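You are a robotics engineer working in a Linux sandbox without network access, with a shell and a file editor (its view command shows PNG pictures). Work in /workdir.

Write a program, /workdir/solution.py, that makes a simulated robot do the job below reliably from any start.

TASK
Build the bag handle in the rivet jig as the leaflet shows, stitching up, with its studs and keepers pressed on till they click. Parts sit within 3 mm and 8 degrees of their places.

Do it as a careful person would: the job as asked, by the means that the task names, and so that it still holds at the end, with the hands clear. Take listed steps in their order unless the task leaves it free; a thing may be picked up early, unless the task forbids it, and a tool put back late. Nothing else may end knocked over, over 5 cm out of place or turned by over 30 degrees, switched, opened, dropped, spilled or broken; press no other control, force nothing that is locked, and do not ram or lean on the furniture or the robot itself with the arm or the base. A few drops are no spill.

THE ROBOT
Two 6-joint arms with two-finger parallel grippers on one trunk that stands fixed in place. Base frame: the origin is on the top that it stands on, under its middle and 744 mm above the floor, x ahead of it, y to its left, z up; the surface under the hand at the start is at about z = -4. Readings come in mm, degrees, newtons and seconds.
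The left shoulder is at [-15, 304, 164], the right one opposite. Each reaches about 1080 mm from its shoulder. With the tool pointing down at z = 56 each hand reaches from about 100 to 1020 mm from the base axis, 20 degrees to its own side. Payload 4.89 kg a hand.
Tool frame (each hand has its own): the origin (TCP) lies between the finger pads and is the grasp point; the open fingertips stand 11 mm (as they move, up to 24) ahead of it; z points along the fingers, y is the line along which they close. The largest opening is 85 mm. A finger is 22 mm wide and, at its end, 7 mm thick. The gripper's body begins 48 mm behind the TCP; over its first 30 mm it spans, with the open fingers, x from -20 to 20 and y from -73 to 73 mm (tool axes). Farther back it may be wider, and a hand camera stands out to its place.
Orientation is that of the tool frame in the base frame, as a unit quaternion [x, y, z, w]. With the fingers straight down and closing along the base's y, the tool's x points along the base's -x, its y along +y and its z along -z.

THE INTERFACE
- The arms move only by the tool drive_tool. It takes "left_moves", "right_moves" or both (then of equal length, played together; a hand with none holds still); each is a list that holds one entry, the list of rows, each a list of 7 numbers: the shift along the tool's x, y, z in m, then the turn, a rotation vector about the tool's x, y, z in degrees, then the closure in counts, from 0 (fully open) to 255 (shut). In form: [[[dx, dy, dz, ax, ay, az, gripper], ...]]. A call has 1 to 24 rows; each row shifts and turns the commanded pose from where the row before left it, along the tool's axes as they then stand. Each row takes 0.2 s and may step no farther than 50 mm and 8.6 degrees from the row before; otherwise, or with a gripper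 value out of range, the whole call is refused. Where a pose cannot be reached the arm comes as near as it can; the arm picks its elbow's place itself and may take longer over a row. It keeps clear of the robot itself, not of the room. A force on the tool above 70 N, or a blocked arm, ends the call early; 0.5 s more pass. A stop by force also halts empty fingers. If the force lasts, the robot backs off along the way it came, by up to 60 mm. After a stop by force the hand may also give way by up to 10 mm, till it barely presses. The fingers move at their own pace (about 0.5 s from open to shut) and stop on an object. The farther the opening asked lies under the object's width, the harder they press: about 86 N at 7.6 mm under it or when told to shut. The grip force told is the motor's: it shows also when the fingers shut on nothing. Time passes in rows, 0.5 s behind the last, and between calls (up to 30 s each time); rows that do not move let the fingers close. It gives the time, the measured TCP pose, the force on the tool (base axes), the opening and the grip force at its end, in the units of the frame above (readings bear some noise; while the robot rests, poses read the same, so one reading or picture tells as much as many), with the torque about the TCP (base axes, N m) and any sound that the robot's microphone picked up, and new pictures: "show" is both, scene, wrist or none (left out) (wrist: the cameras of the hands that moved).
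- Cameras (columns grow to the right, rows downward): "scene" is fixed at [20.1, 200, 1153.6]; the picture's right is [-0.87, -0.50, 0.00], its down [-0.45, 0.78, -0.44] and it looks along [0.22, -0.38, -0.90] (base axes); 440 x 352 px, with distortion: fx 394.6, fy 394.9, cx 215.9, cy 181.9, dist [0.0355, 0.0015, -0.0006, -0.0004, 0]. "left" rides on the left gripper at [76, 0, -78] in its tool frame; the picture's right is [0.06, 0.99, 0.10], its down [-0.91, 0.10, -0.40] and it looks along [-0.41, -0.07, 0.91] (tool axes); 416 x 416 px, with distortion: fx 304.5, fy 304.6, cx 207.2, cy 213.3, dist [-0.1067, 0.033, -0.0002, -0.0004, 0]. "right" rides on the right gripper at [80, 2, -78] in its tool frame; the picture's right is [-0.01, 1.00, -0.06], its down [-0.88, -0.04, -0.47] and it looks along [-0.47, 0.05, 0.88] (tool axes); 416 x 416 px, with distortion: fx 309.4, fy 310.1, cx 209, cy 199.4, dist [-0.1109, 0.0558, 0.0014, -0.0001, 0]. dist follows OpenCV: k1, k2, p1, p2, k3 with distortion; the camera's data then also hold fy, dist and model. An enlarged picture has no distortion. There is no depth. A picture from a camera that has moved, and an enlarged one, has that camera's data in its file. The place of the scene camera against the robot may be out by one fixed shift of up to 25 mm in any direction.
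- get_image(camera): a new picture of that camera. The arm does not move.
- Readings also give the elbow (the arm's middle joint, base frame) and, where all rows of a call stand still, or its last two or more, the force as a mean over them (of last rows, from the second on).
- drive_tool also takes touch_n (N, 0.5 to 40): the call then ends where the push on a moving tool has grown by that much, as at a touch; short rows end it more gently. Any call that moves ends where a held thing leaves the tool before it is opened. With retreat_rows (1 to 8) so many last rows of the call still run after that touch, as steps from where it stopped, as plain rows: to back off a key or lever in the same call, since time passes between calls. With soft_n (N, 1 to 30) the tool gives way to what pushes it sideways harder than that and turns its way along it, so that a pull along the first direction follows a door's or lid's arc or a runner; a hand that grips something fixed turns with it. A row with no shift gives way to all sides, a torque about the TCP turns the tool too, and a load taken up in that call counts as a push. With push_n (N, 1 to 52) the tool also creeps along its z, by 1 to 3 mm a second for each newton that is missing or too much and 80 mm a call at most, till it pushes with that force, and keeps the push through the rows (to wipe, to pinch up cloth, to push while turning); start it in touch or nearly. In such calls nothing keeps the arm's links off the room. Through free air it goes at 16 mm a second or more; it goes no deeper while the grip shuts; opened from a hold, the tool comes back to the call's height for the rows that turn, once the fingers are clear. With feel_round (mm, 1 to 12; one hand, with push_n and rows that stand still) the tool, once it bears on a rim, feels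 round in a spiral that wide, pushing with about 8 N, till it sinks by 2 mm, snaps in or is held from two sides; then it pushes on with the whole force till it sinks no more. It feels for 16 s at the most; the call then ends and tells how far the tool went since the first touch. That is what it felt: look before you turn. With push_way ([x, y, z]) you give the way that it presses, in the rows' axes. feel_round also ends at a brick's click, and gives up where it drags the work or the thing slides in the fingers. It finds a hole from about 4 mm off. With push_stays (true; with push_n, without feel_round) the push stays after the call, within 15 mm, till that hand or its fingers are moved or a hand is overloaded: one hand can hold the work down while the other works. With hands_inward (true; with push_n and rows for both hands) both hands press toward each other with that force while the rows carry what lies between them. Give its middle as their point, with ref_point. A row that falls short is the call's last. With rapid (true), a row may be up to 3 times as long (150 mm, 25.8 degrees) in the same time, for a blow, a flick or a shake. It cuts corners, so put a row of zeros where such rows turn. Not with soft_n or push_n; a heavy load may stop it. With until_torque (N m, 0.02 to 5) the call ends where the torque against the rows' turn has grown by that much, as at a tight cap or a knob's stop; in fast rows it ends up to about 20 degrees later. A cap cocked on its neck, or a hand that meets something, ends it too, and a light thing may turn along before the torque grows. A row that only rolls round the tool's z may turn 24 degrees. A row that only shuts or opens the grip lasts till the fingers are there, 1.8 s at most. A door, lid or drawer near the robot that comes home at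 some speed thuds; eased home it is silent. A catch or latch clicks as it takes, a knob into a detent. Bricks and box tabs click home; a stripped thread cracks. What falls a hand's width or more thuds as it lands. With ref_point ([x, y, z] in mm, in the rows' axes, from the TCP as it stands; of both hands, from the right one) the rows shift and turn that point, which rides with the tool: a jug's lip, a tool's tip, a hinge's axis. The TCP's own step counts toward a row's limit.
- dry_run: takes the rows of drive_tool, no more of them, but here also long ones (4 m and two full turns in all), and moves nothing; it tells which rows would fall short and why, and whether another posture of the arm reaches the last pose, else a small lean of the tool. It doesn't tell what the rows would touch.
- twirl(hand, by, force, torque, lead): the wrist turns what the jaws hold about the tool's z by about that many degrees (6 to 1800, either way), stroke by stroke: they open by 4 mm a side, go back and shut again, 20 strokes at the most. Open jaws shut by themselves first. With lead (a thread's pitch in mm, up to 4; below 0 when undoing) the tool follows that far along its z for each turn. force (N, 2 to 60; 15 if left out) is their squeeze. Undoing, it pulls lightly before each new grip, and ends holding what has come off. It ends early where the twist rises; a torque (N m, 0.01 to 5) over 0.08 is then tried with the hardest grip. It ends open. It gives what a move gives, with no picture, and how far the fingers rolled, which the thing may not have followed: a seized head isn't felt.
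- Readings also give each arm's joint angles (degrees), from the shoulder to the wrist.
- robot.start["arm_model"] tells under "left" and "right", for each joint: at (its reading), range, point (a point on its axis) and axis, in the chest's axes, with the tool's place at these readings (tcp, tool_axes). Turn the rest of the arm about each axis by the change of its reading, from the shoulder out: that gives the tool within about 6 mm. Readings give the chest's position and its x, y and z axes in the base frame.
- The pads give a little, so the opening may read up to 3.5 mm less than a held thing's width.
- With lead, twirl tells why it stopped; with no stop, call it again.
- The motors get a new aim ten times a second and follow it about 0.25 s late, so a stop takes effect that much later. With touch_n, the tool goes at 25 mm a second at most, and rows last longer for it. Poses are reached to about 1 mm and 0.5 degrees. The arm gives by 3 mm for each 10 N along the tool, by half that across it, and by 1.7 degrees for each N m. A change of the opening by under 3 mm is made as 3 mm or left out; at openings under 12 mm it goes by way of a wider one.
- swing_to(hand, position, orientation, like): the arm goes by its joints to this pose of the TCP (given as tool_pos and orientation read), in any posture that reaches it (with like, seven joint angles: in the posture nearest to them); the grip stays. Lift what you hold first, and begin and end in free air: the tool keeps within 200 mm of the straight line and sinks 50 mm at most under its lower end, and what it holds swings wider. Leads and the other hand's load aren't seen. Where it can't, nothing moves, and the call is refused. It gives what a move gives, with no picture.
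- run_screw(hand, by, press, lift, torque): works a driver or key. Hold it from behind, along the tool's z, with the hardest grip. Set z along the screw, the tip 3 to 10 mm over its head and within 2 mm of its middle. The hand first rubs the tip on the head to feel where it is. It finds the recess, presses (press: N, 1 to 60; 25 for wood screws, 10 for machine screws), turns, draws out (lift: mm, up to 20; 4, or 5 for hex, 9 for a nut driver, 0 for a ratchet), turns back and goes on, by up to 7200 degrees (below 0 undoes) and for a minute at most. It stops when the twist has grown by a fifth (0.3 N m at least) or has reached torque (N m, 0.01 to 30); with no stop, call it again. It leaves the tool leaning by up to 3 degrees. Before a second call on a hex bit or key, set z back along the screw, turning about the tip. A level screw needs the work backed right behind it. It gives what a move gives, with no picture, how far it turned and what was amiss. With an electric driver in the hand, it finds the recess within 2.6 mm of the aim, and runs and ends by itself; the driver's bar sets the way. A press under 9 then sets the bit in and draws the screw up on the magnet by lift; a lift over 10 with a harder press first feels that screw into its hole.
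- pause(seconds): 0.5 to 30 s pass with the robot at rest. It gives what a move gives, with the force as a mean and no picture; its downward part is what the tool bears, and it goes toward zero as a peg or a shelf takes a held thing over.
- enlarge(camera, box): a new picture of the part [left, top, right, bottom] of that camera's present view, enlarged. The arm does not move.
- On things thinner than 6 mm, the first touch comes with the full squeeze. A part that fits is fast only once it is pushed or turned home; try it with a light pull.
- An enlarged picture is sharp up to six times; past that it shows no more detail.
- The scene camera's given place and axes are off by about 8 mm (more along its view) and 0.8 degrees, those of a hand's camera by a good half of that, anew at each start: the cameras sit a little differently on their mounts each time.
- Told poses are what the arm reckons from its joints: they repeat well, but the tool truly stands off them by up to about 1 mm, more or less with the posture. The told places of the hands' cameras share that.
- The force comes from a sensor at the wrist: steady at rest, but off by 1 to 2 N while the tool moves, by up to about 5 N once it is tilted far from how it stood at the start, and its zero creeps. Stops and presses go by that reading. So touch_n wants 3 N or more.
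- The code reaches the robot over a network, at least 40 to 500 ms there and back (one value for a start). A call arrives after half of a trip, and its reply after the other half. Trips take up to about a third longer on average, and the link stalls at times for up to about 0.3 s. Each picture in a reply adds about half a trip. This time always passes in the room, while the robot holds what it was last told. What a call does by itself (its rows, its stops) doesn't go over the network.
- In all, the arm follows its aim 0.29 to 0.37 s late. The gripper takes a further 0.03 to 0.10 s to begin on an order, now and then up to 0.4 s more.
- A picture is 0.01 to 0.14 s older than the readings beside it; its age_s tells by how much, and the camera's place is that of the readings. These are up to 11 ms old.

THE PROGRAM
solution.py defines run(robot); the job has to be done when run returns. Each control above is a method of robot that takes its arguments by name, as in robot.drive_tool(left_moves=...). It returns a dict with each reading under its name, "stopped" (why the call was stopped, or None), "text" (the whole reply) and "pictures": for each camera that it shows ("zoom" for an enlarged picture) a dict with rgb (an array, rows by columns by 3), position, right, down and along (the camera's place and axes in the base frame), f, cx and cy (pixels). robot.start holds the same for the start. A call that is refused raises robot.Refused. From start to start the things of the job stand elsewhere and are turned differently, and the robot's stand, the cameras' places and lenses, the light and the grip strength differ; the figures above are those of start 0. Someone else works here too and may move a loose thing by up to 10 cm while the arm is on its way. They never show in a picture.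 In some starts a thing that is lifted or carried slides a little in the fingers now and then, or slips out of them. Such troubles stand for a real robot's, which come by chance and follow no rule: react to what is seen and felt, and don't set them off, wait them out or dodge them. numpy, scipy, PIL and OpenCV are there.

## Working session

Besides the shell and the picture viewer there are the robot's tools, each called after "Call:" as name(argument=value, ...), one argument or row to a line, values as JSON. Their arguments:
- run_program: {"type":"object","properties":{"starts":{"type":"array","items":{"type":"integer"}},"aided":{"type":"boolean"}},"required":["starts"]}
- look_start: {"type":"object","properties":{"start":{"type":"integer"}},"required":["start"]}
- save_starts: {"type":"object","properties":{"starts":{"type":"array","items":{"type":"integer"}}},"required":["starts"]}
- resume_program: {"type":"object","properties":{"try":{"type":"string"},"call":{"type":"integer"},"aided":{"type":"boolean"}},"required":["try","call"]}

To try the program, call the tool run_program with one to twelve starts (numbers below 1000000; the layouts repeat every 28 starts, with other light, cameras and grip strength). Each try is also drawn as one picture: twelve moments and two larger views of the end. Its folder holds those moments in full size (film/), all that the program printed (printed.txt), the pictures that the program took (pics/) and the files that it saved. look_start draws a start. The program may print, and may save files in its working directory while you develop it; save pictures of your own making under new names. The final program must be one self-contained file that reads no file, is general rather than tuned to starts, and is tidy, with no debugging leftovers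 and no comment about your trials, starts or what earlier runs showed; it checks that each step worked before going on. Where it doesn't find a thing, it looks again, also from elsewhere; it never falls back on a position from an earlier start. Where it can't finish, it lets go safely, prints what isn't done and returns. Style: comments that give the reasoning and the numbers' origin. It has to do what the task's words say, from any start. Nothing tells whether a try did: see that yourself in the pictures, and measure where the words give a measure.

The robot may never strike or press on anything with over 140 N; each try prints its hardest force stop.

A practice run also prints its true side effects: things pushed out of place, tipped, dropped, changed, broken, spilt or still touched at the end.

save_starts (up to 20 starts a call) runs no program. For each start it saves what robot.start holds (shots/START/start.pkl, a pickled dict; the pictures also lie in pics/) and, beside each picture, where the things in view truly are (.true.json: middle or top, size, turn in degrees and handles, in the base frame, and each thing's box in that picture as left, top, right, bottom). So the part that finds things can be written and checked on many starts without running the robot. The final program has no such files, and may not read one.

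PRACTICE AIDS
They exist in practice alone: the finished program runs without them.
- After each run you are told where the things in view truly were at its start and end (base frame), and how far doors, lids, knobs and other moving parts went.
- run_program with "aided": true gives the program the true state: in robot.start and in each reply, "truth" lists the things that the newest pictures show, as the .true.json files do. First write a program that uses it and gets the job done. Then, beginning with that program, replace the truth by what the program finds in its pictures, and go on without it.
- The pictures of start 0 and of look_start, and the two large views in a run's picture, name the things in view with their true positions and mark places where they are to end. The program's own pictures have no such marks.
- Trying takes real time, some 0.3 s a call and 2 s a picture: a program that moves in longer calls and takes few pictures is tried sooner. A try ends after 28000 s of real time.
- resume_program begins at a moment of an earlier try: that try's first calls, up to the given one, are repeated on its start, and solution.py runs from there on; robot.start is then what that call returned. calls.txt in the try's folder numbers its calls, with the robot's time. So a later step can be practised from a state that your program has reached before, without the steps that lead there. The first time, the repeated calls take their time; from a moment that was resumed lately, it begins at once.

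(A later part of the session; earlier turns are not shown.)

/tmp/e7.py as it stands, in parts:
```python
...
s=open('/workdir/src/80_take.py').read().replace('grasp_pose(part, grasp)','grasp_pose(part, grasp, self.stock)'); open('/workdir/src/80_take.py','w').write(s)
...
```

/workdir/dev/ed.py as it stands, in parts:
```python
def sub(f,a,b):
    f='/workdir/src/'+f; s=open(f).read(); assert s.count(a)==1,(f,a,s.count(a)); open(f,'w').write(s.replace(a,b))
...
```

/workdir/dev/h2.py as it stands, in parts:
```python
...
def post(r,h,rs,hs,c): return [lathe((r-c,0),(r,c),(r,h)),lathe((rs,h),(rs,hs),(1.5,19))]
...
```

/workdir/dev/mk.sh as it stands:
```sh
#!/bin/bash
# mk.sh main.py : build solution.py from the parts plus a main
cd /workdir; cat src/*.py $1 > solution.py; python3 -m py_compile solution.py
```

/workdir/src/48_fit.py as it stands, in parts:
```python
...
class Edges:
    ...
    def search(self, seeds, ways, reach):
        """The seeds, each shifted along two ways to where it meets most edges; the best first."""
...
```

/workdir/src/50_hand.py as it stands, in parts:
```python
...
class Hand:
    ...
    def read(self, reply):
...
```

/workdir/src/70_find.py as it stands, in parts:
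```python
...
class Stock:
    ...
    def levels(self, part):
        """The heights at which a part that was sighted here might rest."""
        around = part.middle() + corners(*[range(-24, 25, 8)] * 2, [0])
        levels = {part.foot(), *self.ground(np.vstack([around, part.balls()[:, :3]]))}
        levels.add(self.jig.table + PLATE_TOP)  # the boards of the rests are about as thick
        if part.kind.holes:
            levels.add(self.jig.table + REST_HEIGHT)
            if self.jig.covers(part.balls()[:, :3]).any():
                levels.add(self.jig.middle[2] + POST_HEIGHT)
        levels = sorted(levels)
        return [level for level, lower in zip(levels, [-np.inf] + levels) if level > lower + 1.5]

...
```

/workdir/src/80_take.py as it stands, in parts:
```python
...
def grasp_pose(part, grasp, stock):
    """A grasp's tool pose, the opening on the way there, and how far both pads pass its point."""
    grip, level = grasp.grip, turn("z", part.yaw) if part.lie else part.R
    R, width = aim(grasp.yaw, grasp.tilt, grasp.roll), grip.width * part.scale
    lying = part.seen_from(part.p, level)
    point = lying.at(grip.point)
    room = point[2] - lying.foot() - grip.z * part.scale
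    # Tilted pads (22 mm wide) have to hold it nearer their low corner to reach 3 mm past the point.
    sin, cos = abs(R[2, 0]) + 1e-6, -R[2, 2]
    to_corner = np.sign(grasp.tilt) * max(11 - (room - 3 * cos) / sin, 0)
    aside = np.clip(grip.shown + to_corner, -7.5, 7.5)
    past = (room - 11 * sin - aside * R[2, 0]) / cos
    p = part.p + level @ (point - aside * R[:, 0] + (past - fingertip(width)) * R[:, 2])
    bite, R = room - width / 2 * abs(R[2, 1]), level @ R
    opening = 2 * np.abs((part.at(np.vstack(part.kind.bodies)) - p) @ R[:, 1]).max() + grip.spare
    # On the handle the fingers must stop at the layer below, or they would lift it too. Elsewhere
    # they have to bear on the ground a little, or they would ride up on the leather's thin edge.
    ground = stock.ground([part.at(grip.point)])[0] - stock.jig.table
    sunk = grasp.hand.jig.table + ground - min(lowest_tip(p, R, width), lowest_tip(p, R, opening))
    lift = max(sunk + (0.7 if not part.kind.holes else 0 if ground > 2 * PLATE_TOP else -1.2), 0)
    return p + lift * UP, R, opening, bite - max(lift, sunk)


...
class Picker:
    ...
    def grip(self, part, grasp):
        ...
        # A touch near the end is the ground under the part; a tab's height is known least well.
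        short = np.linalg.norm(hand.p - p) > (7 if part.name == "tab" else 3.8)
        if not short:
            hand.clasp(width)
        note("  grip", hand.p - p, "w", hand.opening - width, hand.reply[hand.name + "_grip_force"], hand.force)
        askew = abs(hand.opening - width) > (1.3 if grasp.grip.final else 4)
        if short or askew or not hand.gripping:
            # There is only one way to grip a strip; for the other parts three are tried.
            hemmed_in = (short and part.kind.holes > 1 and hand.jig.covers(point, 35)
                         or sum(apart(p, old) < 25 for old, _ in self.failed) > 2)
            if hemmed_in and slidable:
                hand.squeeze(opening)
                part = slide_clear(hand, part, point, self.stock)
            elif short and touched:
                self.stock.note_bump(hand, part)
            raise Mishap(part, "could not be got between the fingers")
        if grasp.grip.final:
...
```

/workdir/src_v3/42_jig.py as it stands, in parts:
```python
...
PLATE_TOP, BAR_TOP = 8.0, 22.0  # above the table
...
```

```bash
cd /workdir && grep -v "^view\|touch$" runs/056_start257/notes.txt | awk '/inspect 113/{f=1} f' | cut -c1-170 | head -16; cat > dev/flat.py <<'EOF'
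exec(open('/workdir/dev/common.py').read())
num=lambda s:np.array(s.split(),float)
for f in sorted(glob.glob('/workdir/runs/0[3-9]*/notes.txt')):
    L=[l for l in open(f) if not l.startswith(('view','   >>'))]; txt=''.join(L)
    m=re.search(r'^calib \w+ \d+ \d+ \[.*?\] \[(.*?)\]',txt,re.M)
    if not m: continue
    j=num(m[1]); table=j[2]-22*j[4]
    for i,l in enumerate(L):
        m=re.match(r'inspect \d+ (beige|black|core|tab) \[(.*?)\].* slant (\S+)',l)
        if m and num(m[2])[2]-table<9 and i+2<len(L) and L[i+1].startswith(('  bump','  grip')):
            h=[x for x in L[:i] if x.startswith('hover')][-1]
            b=L[i+1].startswith('  bump')
            g=re.match(r'  grip \[(.*?)\] w (\S+) (\S+) \[(.*?)\]',L[i+1+b])
            if g: print(f.split('/')[-2],m[1],round(num(m[2])[2]-table,1),'sl',m[3],' '.join(h.split(']')[1].split()[:-2]),'BUMP %.1f'%num(re.search(r'\[(.*?)\]',L[i+1])[1])[2] if b else '','| dz',num(g[1])[2],'w',g[2],'F',g[3],'fz',num(g[4])[2])
EOF
python3 dev/flat.py | grep -v "BUMP 1[0-9]\|BUMP [6-9]"
```

```text
inspect 113 beige [343.93 126.09  -0.09] [-0.63 -0.38 -0.08] yaw -0.05 slant 0.0 trust 1.0 1.0 stray
  bumped [-0.06  0.13  2.15] [1.4 0.7 2.1]
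  grip [ 0.84 -0.27  4.25] w -3.23 0.0 [0.4 1.3 6.1]
DRAG [29.14  2.13 23.77] [0.8 0.3 4.5]
MISHAP the beige strip could not be got between the fingers [381.5  53.3  26.7] 1102.5
hover beige 1.0 [368.88 127.73  -0.01] left 75 25 0 (180, 0, 0) t 1128.3
inspect 116 beige [368.93 127.21  -0.06] [ 0.05 -0.52 -0.05] yaw -0.6 slant 0.0 trust 1.0 1.0 stray
  grip [ 0.71 -0.31  0.95] w 0.07 21.9 [2.5 1.  3.6]
held 117 [-75.    -0.37  23.29] [ 0.11 -0.66  0.25] [ 0.01 -0.2   0.54] trust 0.94 0.94 w 25.2
check 118 core [-0.39  0.37  0.1 ] turn 0.22 0.11 trust 0.83
check 119 tab [-0.53 -0.03 -0.11] turn 0.22 0.2 trust 0.68
check 120 tab [-0.71  1.3   0.51] turn 0.31 0.18 trust 0.77
carry beige 0 yaw -179.69 cost 7.63 7.63
held 121 [-74.95  -0.23  23.25] [ 0.05  0.13 -0.05] [ 0.01  0.41 -0.15] trust 0.99 0.99 w 25.2
PLACE beige [ 0.22  1.11 -0.36] [0.8 1.2 4. ]
check 122 beige [ 0.18 -0.17 -0.23] turn 0.09 0.06 trust 0.92
034_start26 tab -1.3 sl 7.74 right -8 25 0 (0, 0, -14)  | dz 0.35 w -3.4 F 0.0 fz 3.9
034_start26 tab -1.4 sl 2.01 right -8 25 0 (180, 0, 14)  | dz 0.6 w -2.9 F 0.2 fz 6.4
034_start26 tab 0.3 sl 0.0 right -8 25 0 (180, -16, 8)  | dz 2.16 w -2.9 F 1.9 fz 8.2
034_start26 tab 1.1 sl 0.0 right -8 25 0 (180, 16, 8)  | dz 1.76 w -3.4 F 0.3 fz 8.0
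035_start26 core 0.1 sl 0.64 left 0 25 0 (0, 0, 0)  | dz 2.19 w -3.36 F 0.1 fz 4.5
035_start26 core -0.5 sl 0.0 left 0 25 0 (180, 0, 0)  | dz 2.22 w -3.36 F 0.4 fz 5.8
035_start26 core -0.3 sl 0.0 left 75 25 0 (180, 0, 0)  | dz 2.02 w -2.86 F 0.4 fz 7.0
035_start26 core 0.3 sl 0.0 left 75 25 0 (0, 0, 0)  | dz 2.32 w -3.36 F 0.7 fz 5.7
035_start26 core -0.1 sl 0.0 left -75 25 0 (180, 0, 0)  | dz -0.38 w -0.06 F 18.4 fz -0.4
035_start5 tab 1.1 sl 6.83 left -8 25 0 (0, 0, 0) BUMP 1.6 | dz 2.0 w -3.13 F 0.0 fz 1.7
035_start5 tab 1.5 sl 4.1 left -8 25 0 (180, 0, 0)  | dz 2.98 w -3.13 F 0.9 fz 7.0
035_start5 tab 0.8 sl 3.23 left -8 25 0 (180, 16, 0)  | dz -0.34 w 0.17 F 26.9 fz 1.9
036_start10 beige 0.3 sl 0.12 left 0 25 0 (180, 0, 0)  | dz 1.3 w -0.01 F 26.7 fz 6.1
036_start10 beige 0.4 sl 0.01 left 0 25 0 (180, 0, 0) BUMP 0.4 | dz 1.34 w -0.01 F 24.6 fz 2.9
036_start10 beige 0.7 sl 0.5 left 0 25 0 (180, 0, 0)  | dz 1.06 w -0.01 F 27.4 fz 3.6
036_start13 black 4.9 sl 2.3 right -75 25 0 (0, 8, 0)  | dz -0.53 w -2.87 F 0.0 fz 0.4
036_start13 black 2.7 sl 0.0 right 0 25 0 (0, 0, 0)  | dz 0.06 w -0.67 F 19.0 fz 0.1
036_start13 black -1.0 sl 0.17 right 0 25 0 (0, 0, 0)  | dz 0.91 w 0.13 F 20.3 fz 4.3
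036_start16 beige -0.2 sl 1.34 left 0 25 0 (180, 0, 0)  | dz 0.98 w -0.11 F 28.6 fz 2.9
036_start9 beige -0.0 sl 0.04 left 0 25 0 (180, 0, 0)  | dz 0.71 w 0.04 F 24.2 fz 0.2
036_start9 tab 1.7 sl 4.67 right -8 25 0 (180, 0, 0)  | dz 0.84 w 0.44 F 23.5 fz 3.4
036_start9 tab 6.0 sl 12.67 right 7.75 59.5 0 (90, -16, 0)  | dz 0.34 w -2.49 F 0.7 fz 1.5
036_start9 tab 7.3 sl 7.42 right 7.75 59.5 0 (270, 16, 0)  | dz 0.71 w 0.61 F 21.7 fz 2.5
036_start9 tab 0.1 sl 5.32 right -8 25 0 (0, 0, 0) BUMP 0.1 | dz 0.75 w 0.04 F 24.1 fz 2.6
037_start16 core -0.4 sl 0.01 right 0 25 0 (180, 0, 0)  | dz 0.89 w -0.1 F 29.5 fz 5.2
037_start16 black 2.9 sl 1.39 left 75 25 0 (180, 0, 0)  | dz 0.46 w -0.1 F 20.7 fz 0.0
038_start10 beige -1.0 sl 0.19 right 0 25 0 (0, 0, 0)  | dz 1.15 w -0.04 F 25.7 fz 3.2
038_start10 beige -1.0 sl 0.66 right 0 25 0 (0, 0, 0)  | dz 1.5 w -0.04 F 27.5 fz 3.2
038_start10 beige -0.9 sl 0.2 right 0 25 0 (0, 0, 0)  | dz 1.35 w -0.04 F 27.3 fz 2.3
038_start10 core -0.6 sl 0.34 left 0 25 0 (180, 0, 0)  | dz 0.83 w -0.04 F 26.0 fz 4.1
038_start10 tab 0.7 sl 0.0 right 7.75 59.5 0 (90, 0, 0)  | dz 0.64 w 1.03 F 22.6 fz 0.8
038_start10 tab 5.1 sl 4.77 right 7.75 59.5 0 (270, 0, 0)  | dz 0.3 w 0.73 F 24.0 fz 1.0
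038_start10 tab 1.1 sl 3.86 right 7.75 59.5 0 (270, 0, 0)  | dz 0.69 w 0.73 F 20.0 fz 2.7
038_start10 tab 1.0 sl 0.0 right 7.75 59.5 0 (270, 0, 0) BUMP 3.6 | dz 4.84 w -2.67 F 0.4 fz 5.0
038_start10 tab 0.3 sl 3.24 right 7.75 59.5 0 (270, 16, 0)  | dz 1.23 w 0.73 F 20.5 fz 5.2
038_start13 black -0.4 sl 1.27 left 0 25 0 (180, 0, 0)  | dz 0.89 w 0.12 F 19.7 fz 2.4
038_start16 beige -0.1 sl 0.01 right 0 25 0 (0, 0, 0)  | dz 0.58 w -0.11 F 28.2 fz 3.9
038_start16 beige 7.6 sl 3.26 right 75 25 0 (0, 0, 0)  | dz -0.99 w -0.11 F 25.6 fz 0.4
038_start16 tab 1.8 sl 3.35 left -8 25 0 (0, 0, 0)  | dz 0.84 w -0.11 F 28.1 fz 4.7
038_start16 tab 1.1 sl 4.51 left 7.75 59.5 0 (270, 0, 0)  | dz 0.54 w 0.6 F 27.2 fz 0.9
038_start16 tab 1.5 sl 4.07 left -8 25 0 (180, 0, 0)  | dz 1.08 w -0.11 F 28.0 fz 2.8
038_start9 beige 0.2 sl 0.37 left 0 25 0 (0, 0, 0)  | dz 1.15 w 0.04 F 24.3 fz -0.8
038_start9 beige 5.2 sl 2.07 left 0 25 0 (180, 0, 0)  | dz 0.92 w 0.04 F 23.6 fz 0.0
038_start9 beige -1.0 sl 0.0 right 0 25 0 (180, 0, 0)  | dz 1.32 w 0.04 F 24.4 fz 2.5
038_start9 core -0.7 sl 0.41 left 0 25 0 (0, 0, 0)  | dz 0.57 w 0.04 F 24.5 fz 1.4
038_start9 core -0.8 sl 0.02 left 0 25 0 (0, 0, 0)  | dz 0.43 w 0.04 F 23.9 fz -0.1
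038_start9 tab 7.4 sl 8.48 right 7.75 59.5 0 (90, -8, 0)  | dz 0.65 w 0.62 F 23.7 fz -0.2
038_start9 tab 5.0 sl 9.33 left 7.75 59.5 0 (90, 0, 0)  | dz 0.2 w 0.62 F 22.4 fz -0.3
038_start9 tab 0.3 sl 6.61 right 7.75 59.5 0 (90, -8, 0)  | dz 0.74 w -0.08 F 16.3 fz 2.9
038_start9 tab 6.8 sl 5.94 right -8 25 0 (0, 0, 0)  | dz 3.07 w 0.44 F 22.6 fz 5.8
038_start9 tab 0.5 sl 3.91 right -8 25 0 (0, 0, 0) BUMP 1.5 | dz 1.56 w 0.04 F 23.9 fz 0.3
038_start9 black -1.1 sl 0.08 right 0 25 0 (0, 0, 0)  | dz 1.09 w 0.04 F 24.7 fz 1.6
038_start9 black -1.8 sl 1.1 left 75 25 0 (180, 0, 0)  | dz 1.15 w 0.04 F 17.8 fz 2.9
039_start10 beige 4.2 sl 1.8 right 0 25 0 (0, 0, 0)  | dz 0.63 w 0.03 F 24.3 fz 0.3
039_start10 core -0.2 sl 0.5 right 0 25 0 (0, 0, 0)  | dz 0.97 w 0.03 F 27.3 fz 2.3
039_start10 tab 1.7 sl 4.7 right -8 25 0 (180, 0, 0)  | dz 1.0 w 0.03 F 26.4 fz 3.1
039_start10 tab 0.9 sl 3.83 right 7.75 59.5 0 (90, 0, 0)  | dz 0.75 w 0.89 F 22.4 fz 2.8
039_start10 tab 5.2 sl 17.94 left -8 25 0 (0, 24, 0)  | dz 0.57 w 0.03 F 26.0 fz 4.3
039_start10 tab 5.6 sl 7.66 left 7.75 59.5 0 (270, -16, 0)  | dz 0.24 w 0.19 F 18.7 fz 0.7
039_start10 tab 6.1 sl 7.96 left 7.75 59.5 0 (270, -16, 0)  | dz 0.04 w 0.89 F 21.8 fz 1.2
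039_start10 tab 5.9 sl 9.41 left 7.75 59.5 0 (270, -16, 0)  | dz 0.11 w 0.19 F 21.1 fz 0.4
039_start10 tab 5.1 sl 6.93 left 7.75 59.5 0 (270, -16, 0)  | dz -0.28 w 0.89 F 20.8 fz 0.0
039_start10 tab 2.3 sl 3.37 left -8 25 0 (0, 0, 0)  | dz 0.88 w 0.03 F 24.8 fz 0.9
039_start10 tab 7.5 sl 4.2 left -8 25 0 (180, 0, 0) BUMP 0.8 | dz 1.08 w 0.03 F 22.0 fz 1.9
039_start10 black 5.0 sl 1.18 left 0 25 0 (180, 0, 0)  | dz 0.03 w 0.03 F 24.7 fz 1.5
039_start10 black 7.0 sl 3.19 right 0 25 0 (180, 0, 0)  | dz 0.09 w 0.03 F 26.6 fz 0.9
039_start10 black -0.1 sl 0.94 right 75 25 0 (0, 0, 0)  | dz 0.83 w 0.03 F 22.2 fz 3.0
039_start13 tab 0.2 sl 3.74 right -8 25 0 (0, 0, 0)  | dz 1.16 w 0.14 F 18.5 fz 3.0
039_start13 tab -2.8 sl 3.01 right 7.75 59.5 0 (90, -16, 0)  | dz 0.55 w 0.12 F 17.6 fz 3.6
039_start13 beige -0.9 sl 0.02 right 0 25 0 (0, 0, 0)  | dz 0.94 w 0.14 F 20.1 fz 1.7
039_start16 beige 0.3 sl 0.77 left 0 25 0 (0, 0, 0) BUMP -0.1 | dz 0.74 w -0.09 F 27.6 fz 2.4
039_start16 core 8.3 sl 5.38 right 0 25 0 (180, 0, 0)  | dz 0.08 w -0.09 F 28.6 fz 0.6
039_start16 core -0.7 sl 0.01 right 0 25 0 (0, 0, 0)  | dz 1.27 w -0.09 F 30.3 fz 3.0
039_start16 tab 1.2 sl 3.51 left -8 25 0 (0, 0, 0)  | dz 0.61 w -0.09 F 27.7 fz 2.7
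039_start16 tab 1.5 sl 4.0 left -8 25 0 (0, 0, 0) BUMP 2.0 | dz 4.15 w -2.39 F 0.9 fz 4.8
039_start16 tab 1.3 sl 3.45 left -8 25 0 (180, 0, 0) BUMP 1.8 | dz 1.77 w -3.09 F 0.1 fz -0.2
039_start16 tab 1.5 sl 3.68 left -8 25 0 (0, 0, 0)  | dz 0.75 w -0.09 F 27.7 fz 3.0
039_start16 tab 1.1 sl 3.02 right 7.75 59.5 0 (270, 0, 0)  | dz 0.63 w 0.65 F 26.8 fz 4.3
039_start16 tab 0.1 sl 4.49 right -8 25 0 (0, -8, 0)  | dz 1.15 w -0.09 F 26.8 fz 3.8
039_start16 black -0.9 sl 0.0 left -75 25 0 (0, 0, 0)  | dz 0.94 w -0.09 F 26.3 fz 3.3
039_start16 black -1.1 sl 0.0 right 75 25 0 (180, 0, 0)  | dz 1.07 w -0.09 F 27.8 fz 3.8
039_start16 black -0.9 sl 0.73 right 0 25 0 (180, 0, 0)  | dz 1.01 w -0.09 F 28.8 fz 6.1
039_start16 black -0.7 sl 0.01 left -75 25 0 (180, 0, 0)  | dz 0.74 w -0.09 F 26.8 fz 2.9
039_start16 black 5.0 sl 2.05 left 0 25 0 (180, 0, 0)  | dz 0.19 w -0.09 F 29.2 fz 0.2
039_start4 beige -0.3 sl 0.0 left 0 25 0 (180, 0, 0)  | dz 0.68 w 0.11 F 18.8 fz 3.2
039_start4 core 3.9 sl 3.19 right 0 25 0 (0, 0, 0)  | dz 0.33 w 0.11 F 17.2 fz 0.3
039_start4 tab 8.1 sl 2.7 left -8 25 0 (0, 16, 0)  | dz 0.67 w 0.11 F 16.6 fz 2.5
039_start4 tab 1.5 sl 3.88 left -8 25 0 (180, 0, 0)  | dz 0.82 w 0.11 F 17.4 fz 1.7
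039_start4 tab 7.4 sl 17.58 left -8 25 0 (180, 0, 0)  | dz 0.62 w 0.11 F 16.8 fz 3.4
039_start4 black 0.4 sl 1.05 left 0 25 0 (180, 0, 0)  | dz 0.88 w 0.11 F 18.9 fz 2.6
039_start4 black 0.7 sl 0.83 left 0 25 0 (180, 0, 0)  | dz 0.7 w 0.11 F 19.0 fz 2.6
039_start4 black -1.4 sl 0.02 right 0 25 0 (0, 0, 0) BUMP 0.6 | dz 1.59 w 0.11 F 18.6 fz 3.5
039_start4 black 7.1 sl 1.39 right 0 25 0 (0, 0, 0)  | dz -0.07 w 0.11 F 17.4 fz 1.2
040_start203 beige 5.5 sl 2.23 right 0 25 0 (0, 0, 0) BUMP 2.4 | dz 3.3 w -0.19 F 14.8 fz 2.5
040_start203 black 2.0 sl 0.96 right 0 25 0 (180, 0, 0)  | dz -0.59 w -0.19 F 21.7 fz 1.5
040_start204 tab 8.0 sl 5.23 left 7.75 59.5 0 (270, -8, 0)  | dz 0.48 w -0.83 F 7.2 fz 1.0
040_start204 tab 6.6 sl 4.52 left 7.75 59.5 0 (270, -8, 0)  | dz 1.04 w 0.87 F 17.9 fz 1.6
040_start204 tab 7.3 sl 5.86 left 7.75 59.5 0 (270, 0, 0)  | dz 0.31 w 0.87 F 19.1 fz 2.2
040_start204 black -0.3 sl 0.25 left 0 25 0 (180, 0, 0)  | dz 0.56 w 0.18 F 18.4 fz 4.7
040_start204 black -1.5 sl 0.17 right 0 25 0 (180, 0, 0)  | dz 0.9 w 0.18 F 17.4 fz 1.6
040_start204 black -1.0 sl 0.0 left 0 25 0 (0, 0, 0)  | dz 0.64 w 0.18 F 16.8 fz 5.6
043_start208 beige -3.6 sl 1.81 left 100 25 0 (0, 0, 0)  | dz 0.89 w 0.21 F 5.7 fz 2.8
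046_start207 tab 4.0 sl 4.09 right 7.75 59.5 0 (270, 0, 0)  | dz 0.03 w 0.87 F 19.5 fz -0.7
046_start207 tab 4.8 sl 3.97 right -8 25 0 (180, 0, 0)  | dz 1.49 w 0.67 F 17.5 fz 3.8
047_start220 beige -0.8 sl 0.45 left -75 25 0 (0, 0, 0)  | dz 0.82 w -0.1 F 18.1 fz 2.5
047_start220 beige -0.7 sl 0.0 left -75 25 0 (0, 0, 0)  | dz 0.98 w -0.1 F 18.7 fz 2.9
047_start220 beige -0.5 sl 0.0 left 100 25 0 (0, 0, 0)  | dz 1.28 w -0.1 F 18.3 fz 2.0
048_start227 beige -0.9 sl 0.0 left -75 25 0 (180, 0, 0)  | dz 1.13 w -0.04 F 19.2 fz 3.3
048_start227 black 0.0 sl 0.01 right 75 25 0 (0, 0, 0)  | dz 1.07 w -0.04 F 19.9 fz 4.7
048_start230 black -0.5 sl 0.19 left -75 25 0 (0, 0, 0)  | dz 0.53 w -0.01 F 18.8 fz 2.8
049_start236 beige -0.8 sl 0.07 left 0 25 0 (180, 0, 0)  | dz 1.04 w -0.12 F 18.2 fz 3.7
051_start243 tab 1.7 sl 4.08 right -8 25 0 (180, 0, 0)  | dz 0.71 w -0.01 F 19.2 fz 2.3
051_start244 beige 7.1 sl 2.67 left 0 25 0 (180, 0, 0) BUMP 2.2 | dz 2.99 w 0.13 F 18.3 fz 4.1
051_start244 beige 6.8 sl 2.3 left 0 25 0 (180, 0, 0) BUMP 2.2 | dz 2.95 w -3.07 F 0.2 fz 0.4
051_start244 beige 1.9 sl 2.69 right 0 25 0 (0, 0, 0)  | dz 1.11 w 0.13 F 17.0 fz 2.2
051_start244 tab 1.7 sl 0.0 right 7.75 59.5 0 (90, 0, 0)  | dz 0.58 w 0.89 F 17.7 fz 4.1
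051_start244 tab 4.8 sl 0.01 right -8 25 0 (0, 0, 0)  | dz 1.36 w 0.43 F 17.8 fz 5.3
051_start249 tab 1.2 sl 3.56 left -8 25 0 (0, 0, 0)  | dz 0.74 w 0.24 F 17.1 fz 2.2
056_start257 tab 4.1 sl 2.86 left 7.75 59.5 0 (90, 0, 0)  | dz 0.8 w 1.09 F 22.4 fz 3.9
056_start257 tab 6.2 sl 0.0 left 7.75 59.5 0 (90, 0, 0)  | dz 3.09 w -4.31 F 3.1 fz 8.3
056_start257 tab 6.4 sl 5.39 left 7.75 59.5 0 (270, 0, 0)  | dz -0.41 w 0.49 F 26.5 fz 1.4
056_start257 tab 5.2 sl 2.97 left -8 25 0 (180, 0, 0)  | dz 1.59 w 0.37 F 21.4 fz 7.0
056_start257 beige 0.0 sl 0.23 left 0 25 0 (180, 0, 0) BUMP 1.9 | dz 4.06 w -2.63 F 0.0 fz 6.9
056_start257 beige -0.4 sl 0.0 left 0 25 0 (0, 0, 0) BUMP 2.1 | dz 4.15 w -2.63 F 0.3 fz 6.3
056_start257 beige -0.1 sl 0.0 left -75 25 0 (0, 0, 0) BUMP 2.0 | dz 4.05 w -3.23 F 0.1 fz 7.0
056_start257 beige -0.2 sl 0.0 left -100 25 0 (180, 0, 0)  | dz 4.15 w -3.53 F 1.3 fz 9.1
056_start257 beige -0.0 sl 0.0 left -75 25 0 (180, 0, 0) BUMP 2.1 | dz 4.25 w -3.23 F 0.0 fz 6.1
056_start257 beige 0.0 sl 0.0 left 75 25 0 (180, 0, 0)  | dz 0.95 w 0.07 F 21.9 fz 3.6
056_start263 tab 5.5 sl 4.01 left -8 25 0 (180, -8, 0)  | dz 1.64 w 0.25 F 16.5 fz 4.0
```

```bash
cd /workdir && grep -v "^view\|touch$" runs/056_start268/notes.txt | sed -E 's/ +/ /g; s/([0-9]\.[0-9])[0-9]( |\])/\1\2/g; s/\[ /[/g; s/ \]/]/g' | awk '/MISHAP/ && !f{f=1; for(i=NR-8;i<NR;i++) print b[i]} {b[NR]=$0} f' | cut -c1-150 | head -96
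```

```text
 grip [-0.3 -0.3 0.0] w -0.1 21.5 [0. -0.2 0.7]
held 33 [4.0 0.0 28.2] [-0.1 0.0 0.2] [0. -0.2 -0.] trust 0.8 0.8 w 5.9
carry post -120.0 yaw -39.8 cost 26.3 26.3
held 34 [1.8 -0. 28.4] [-2.2 -0.0 0.2] [0.0 -6.9 0.] trust 0.6 0.8 w 5.9
PLACE post [0.0 -0.5 2.5] [0.4 0.1 1.]
 >> 189.9 the left tool went since the first touch: [0.0, 2.5, -2.3] | stopped in row 1 (left hand): it sank and bears again, or is held from two side
 felt [0.1 1.9 0.4] [0.4 -0.6 1.]
check 35 post [-0.5 0.8 1.9] turn 69.4 9.6 trust 0.92
MISHAP the rivet post is not seen in its seat [308.6 -203.5 103.7] 193.7
hover post 1.0 [308.4 -203.7 19.1] right 0 5.8 4 (320, 0, 0) t 221.6
inspect 38 post [307.5 -205.0 23.5] [-0.9 -1.2 4.3] yaw 2.1 slant 11.2 trust 0.4 0.8 stray
 grip [-0.2 -0.1 0.3] w -0.1 24.4 [-2.3 -2.7 1.8]
held 39 [5.0 -0.2 27.6] [-0.5 0.9 0.6] [-4.9 -6.2 0.] trust 0.5 0.8 w 5.9
carry post -120.0 yaw -40.1 cost 24.4 24.44
held 40 [4.4 -0.3 27.5] [-0.5 -0.0 -0.1] [-0.3 0.0 0.] trust 0.7 0.7 w 5.9
PLACE post [0.0 -0.5 2.3] [-0.4 0.2 0.8]
 >> 248.3 the right tool went since the first touch: [0.5, 0.3, -2.7] | stopped in row 1 (right hand): it sank and bears again, or is held from two si
 felt [0.5 -0.0 -0.3] [-2.2 0.5 1.1]
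check 41 post [0.7 -0.1 -0.1] turn 0.1 0.1 trust 0.79
hover post 0.9 [361.1 -319.4 0.0] right 0 5.8 4 (160, 0, 0) t 254.6
inspect 42 post [361.6 -320.5 0.1] [0.5 -1.1 0.0] yaw -0.0 slant 0.0 trust 0.9 0.9 
 grip [-0.4 -0.3 -0.6] w -0.1 16.7 [-1.1 0.2 0.9]
held 43 [3.4 0.1 27.4] [-0.1 0.1 0.1] [0.0 -0.1 -0.] trust 0.8 0.8 w 5.9
 >> 265.7 stopped in row 11 (right hand): the held thing left the tool
check 44 post [-0.3 -0.0 1.8] turn 141.4 13.3 trust 0.6
check 45 post [-0.3 -0.1 1.9] turn 159.1 15.2 trust 0.58
check 46 post [0.3 0.0 1.7] turn 40.9 13.3 trust 0.57
MISHAP the rivet post is not seen in its seat [298.9 -137.2 104.2] 283.1
hover post 1.0 [298.0 -137.0 19.1] right 0 5.8 4 (180, 0, 0) t 304.7
inspect 49 post [295.3 -117.5 19.2] [-2.7 19.5 0.1] yaw 3.2 slant 0.1 trust 0.0 0.9 stray
hover post 0.9 [295.3 -117.5 19.2] right 0 5.8 4 (260, 0, 0) t 310.4
inspect 50 post [297.2 -116.1 19.3] [1.9 1.4 0.0] yaw -0.0 slant 0.1 trust 0.7 0.7 stray
 grip [-0.1 3.5 1.4] w 2.7 65.0 [-3.9 10.7 5.6]
MISHAP the rivet post could not be got between the fingers [301.1 -112.5 48.9] 317.8
hover post 1.0 [297.2 -116.1 19.3] right 0 5.8 4 (300, 0, 0) t 335.4
inspect 53 post [296.9 -112.1 19.3] [-0.3 3.9 0.0] yaw 0.0 slant 0.0 trust 0.8 0.8 stray
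 bumped [0.6 0.1 7.8] [-0.9 -0.3 0.4]
 grip [0.6 0.1 7.8] w 18.8 0.3 [-0.9 -0.3 0.4]
MISHAP the rivet post could not be got between the fingers [300.5 -109.4 55.3] 341.4
hover post 1.0 [296.9 -112.1 19.3] right 0 5.8 7 (240, 0, 0) t 358.8
inspect 56 post [296.8 -114.4 19.4] [-0.0 -2.2 0.0] yaw -0.0 slant 0.0 trust 0.8 0.8 stray
 grip [2.2 6.4 2.1] w 3.8 69.6 [4.6 23.5 0.9]
MISHAP the rivet post could not be got between the fingers [305.8 -110.1 49.6] 366.4
hover post 1.0 [296.8 -114.4 19.4] right 0 5.8 -7 (60, 0, 0) t 382.6
inspect 59 post [295.1 -105.5 19.4] [-1.7 8.8 0.0] yaw -0.0 slant 0.0 trust 0.8 0.8 stray
 grip [0.2 -0.5 1.2] w 3.8 71.4 [-1. -5.1 4.8]
MISHAP the rivet post could not be got between the fingers [302. -108.3 48.7] 389.7
hover post 1.0 [295.1 -105.5 19.4] right 0 5.8 4 (220, -40, 0) t 405.8
inspect 62 post [296.5 -108.2 19.4] [1.4 -2.6 0.0] yaw 0.0 slant 0.0 trust 0.9 0.9 stray
 grip [4.4 5.2 0.4] w 2.7 61.6 [15.1 21.9 0.7]
MISHAP the rivet post could not be got between the fingers [312.7 -112.1 49.4] 412.9
hover post 1.0 [296.5 -108.2 19.4] right 0 5.8 -7 (40, 0, 0) t 427.9
inspect 65 post [299.8 -101.6 19.5] [3.2 6.6 0.0] yaw -0.0 slant 0.0 trust 0.8 0.8 stray
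 grip [-0.2 -0.5 1.8] w 3.8 69.5 [-2.3 -1.5 5.7]
MISHAP the rivet post could not be got between the fingers [305.1 -106.5 49.4] 434.9
hover post 1.0 [299.8 -101.6 19.5] right 0 5.8 4 (200, 0, 0) t 450.3
inspect 68 post [303.1 -103.1 19.6] [3.3 -1.4 0.0] yaw -0.0 slant 0.0 trust 0.8 0.8 stray
 grip [2.3 1.4 1.7] w 2.7 62.6 [5.2 4.8 3.6]
MISHAP the rivet post could not be got between the fingers [307.6 -105.1 49.3] 457.4
hover post 1.0 [303.1 -103.1 19.6] left 0 5.8 4 (200, 24, 0) t 481.2
inspect 71 post [304.3 -102.7 19.6] [1.2 0.3 0.0] yaw 0.0 slant 0.0 trust 0.8 0.8 stray
 grip [0.8 1.1 2.1] w -0.1 15.8 [2.4 4.8 4.8]
set down post [132.0 -248.3 -3.7] 0.7 505.7
hover post 1.0 [132.1 -248.2 -0.5] left 0 5.8 4 (200, 0, 0) t 510.5
inspect 72 post [130.7 -245.2 -0.6] [-1.4 3.0 -0.0] yaw -0.0 slant 0.0 trust 0.9 0.9 stray
 grip [0.1 -0.1 0.2] w -0.1 16.9 [0.5 -0.2 0.9]
held 73 [4.4 0.0 28.4] [0.1 0.0 0.3] [-0.0 -0.2 -0.] trust 0.7 0.7 w 5.9
carry post -55.0 yaw -160.0 cost 0.4 0.4
held 74 [4.4 -0.1 28.7] [0.0 -0.2 0.2] [-0.0 -0.1 -0.] trust 0.7 0.7 w 5.9
PLACE post [-0.1 -0.2 -0.5] [0.5 -0.2 0.7]
 >> 543.9 the left tool went since the first touch: [-0.2, 0.0, -1.2]
 felt [-0.2 -0.1 -1.8] [-1.6 -0.3 9.]
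check 75 post [-0.3 0.0 0.0] turn 0.1 0.1 trust 0.87
 dry 17 left hand would fall short: row 16, 17 (row 16: the arm would meet the robot's body; short by 23.0 mm and 1.0 degrees; no clear posture reache
 no way left [231.4 -491.2 83.7] dry run
 dry 17 left hand would fall short: row 16, 17 (row 16: the arm would meet the robot's body; short by 14.0 mm and 1.0 degrees; no clear posture reache
 no way left [233.6 -491.0 83.7] dry run
 dry 17 left hand would fall short: row 16, 17 (row 16: the arm would meet the robot's body; short by 9.0 mm and 1.0 degrees; no clear posture reaches
 no way left [235.7 -491.6 83.7] dry run
 dry 20 left hand would fall short: row 20 (row 20: the arm would meet the robot's body; short by 49.0 mm and 0.0 degrees; no clear posture reaches th
 no way left [239.1 -484.3 83.7] dry run
 dry 16 left hand would fall short: row 16 (row 16: the arm would meet the robot's body; short by 38.0 mm and 0.0 degrees; no clear posture reaches th
 no way left [228.7 -481.2 83.0] dry run
hover post 0.9 [233.0 -497.3 0.0] left 0 5.8 4 (40, 16, 0) t 552.8
inspect 76 post [232.1 -496.5 -0.0] [-0.9 0.7 -0.1] yaw -0.0 slant 0.0 trust 0.7 0.7 
 grip [-0.0 0.1 0.0] w -0.1 16.6 [0.4 0.7 0.9]
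held 77 [5.0 0.2 31.0] [-1.6 0.2 1.5] [0.0 -2.8 -0.0] trust 0.4 0.9 w 5.9
carry post 0.0 yaw -159.7 cost 0.5 0.54
held 78 [5.0 -0.1 31.1] [-0.0 -0.3 0.1] [-0.0 0. 0.0] trust 0.9 0.9 w 5.9
PLACE post [-0.6 0.1 1.4] [0.2 0.6 0.6]
 >> 582.4 the left tool went since the first touch: [-0.4, -0.8, -3.5] | stopped in row 1 (left hand): it sank and bears again, or is held from two si
 felt [-0.5 -1.3 -2.9] [0.9 1.4 1.5]
check 79 post [0.4 0.2 0.0] turn 0.1 0.1 trust 0.71
hover post 0.9 [388.7 -509.3 0.0] right 0 5.8 4 (100, 0, 0) t 594.9
inspect 80 post [387.0 -510.1 0.0] [-1.7 -0.7 -0.] yaw 0.0 slant 0.0 trust 0.8 0.8 
 grip [-0.0 -0.6 0.2] w -0.1 85.5 [-1.1 0.6 0.4]
```

```bash
cd /workdir && python3 - <<'EOF'
exec(open('/workdir/dev/ed.py').read())
sub('80_take.py','''    # they have to bear on the ground a little, or they would ride up on the leather's thin edge.
''','''    # they have to bear on the ground a little, or they would ride up on the leather's thin edge.
    # For metal they keep clear of the ground, and of the 2.2 mm flange of an upright post.
''')
sub('80_take.py','''    lift = max(sunk + (0.7 if not part.kind.holes else 0 if ground > 2 * PLATE_TOP else -1.2), 0)
''','''    if part.kind.holes:
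        lift = max(sunk - 1.2 * (ground <= 2 * PLATE_TOP), 0)
    else:
        lift = max(sunk + 0.7 + 2.2 * (part.name == "post" and not part.lie), 0)
''')
sub('80_take.py','''(short and part.kind.holes > 1 and hand''','''(part.kind.holes > 1 and hand''')
EOF
grep -n "def covers" -A8 src/42_jig.py; grep -n "def outward" -A6 src/42_jig.py; cat dev/main_d.py
```

```text
34:    def covers(self, points, spare=0.0):
35-        return (np.abs(self.offset(points)) < np.array(PLATE) / 2 + spare).all(-1)
36-
37-    def outward(self, point):
38-        """The direction that leads straight away from the edge of the plate nearest to a point."""
39-        offset = self.offset(point)
40-        axis = np.argmax(np.abs(offset) - np.array(PLATE) / 2)
41-        return np.sign(offset[axis]) * heading(self.yaw + 90 * axis)
42-
37:    def outward(self, point):
38-        """The direction that leads straight away from the edge of the plate nearest to a point."""
39-        offset = self.offset(point)
40-        axis = np.argmax(np.abs(offset) - np.array(PLATE) / 2)
41-        return np.sign(offset[axis]) * heading(self.yaw + 90 * axis)
42-
43-    def slabs(self):
DROPS = dict(tab=4, core=2, beige=1, black=3)
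_carry = carry
_dice = np.random.default_rng(int(time.time()))
def carry(hand, seat):
    """Practice only: let the part fall somewhere on the way, to exercise the recovery."""
    if DROPS.get(seat.name, 0) > (2 if seat.name == "tab" and seat.along < 0 else 0):
        DROPS[seat.name] -= 1
        for goal in seated(hand.jig, seat):
            p, R = pose_for(hand.held, goal)
            hand.other.park()
            path = hand.route(p + (OVER_POSTS - seat.up) * UP, R)
            if path:
                k = int(len(path) * _dice.uniform(0, 1) ** 0.6) + 1
                hand.drive(path[:k], 25, rest=1)
                note("DROP", seat.name, k, len(path), hand.p)
                hand.squeeze(hand.opening + 8)
    return _carry(hand, seat)


def run(robot):
    global QUIET
    QUIET = True
    place, builder = Workplace(robot), None
    try:
        order = place.read_leaflet()
        rough = place.find_jig()
        for hand in place.hands:
            place.calibrate(hand, rough)
            rough = hand.jig
        builder = Builder(place, order)
        builder.steps = builder.steps[:11]; builder.build()
        print("built", round(place.left.reply["t"]))
    except (Failed, robot.Refused) as reason:
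        print("FAILED", reason, builder and [s.name for s in builder.to_do()])
    finally:
        try:
            for hand in place.hands:
                hand.park()
        finally:
            pickle.dump(LOG, open('log.pkl', 'wb')); pickle.dump(TRACE, open('trace.pkl', 'wb')); open('notes.txt', 'w').write('\n'.join(NOTES) + '\n')
```

```bash
cd /workdir && sed -i 's/^DROPS = .*/DROPS = dict(post=3, tab=4, core=2, beige=1, black=1)/' dev/main_d.py && dev/mk.sh dev/main_d.py
```

```text
(no output)
```

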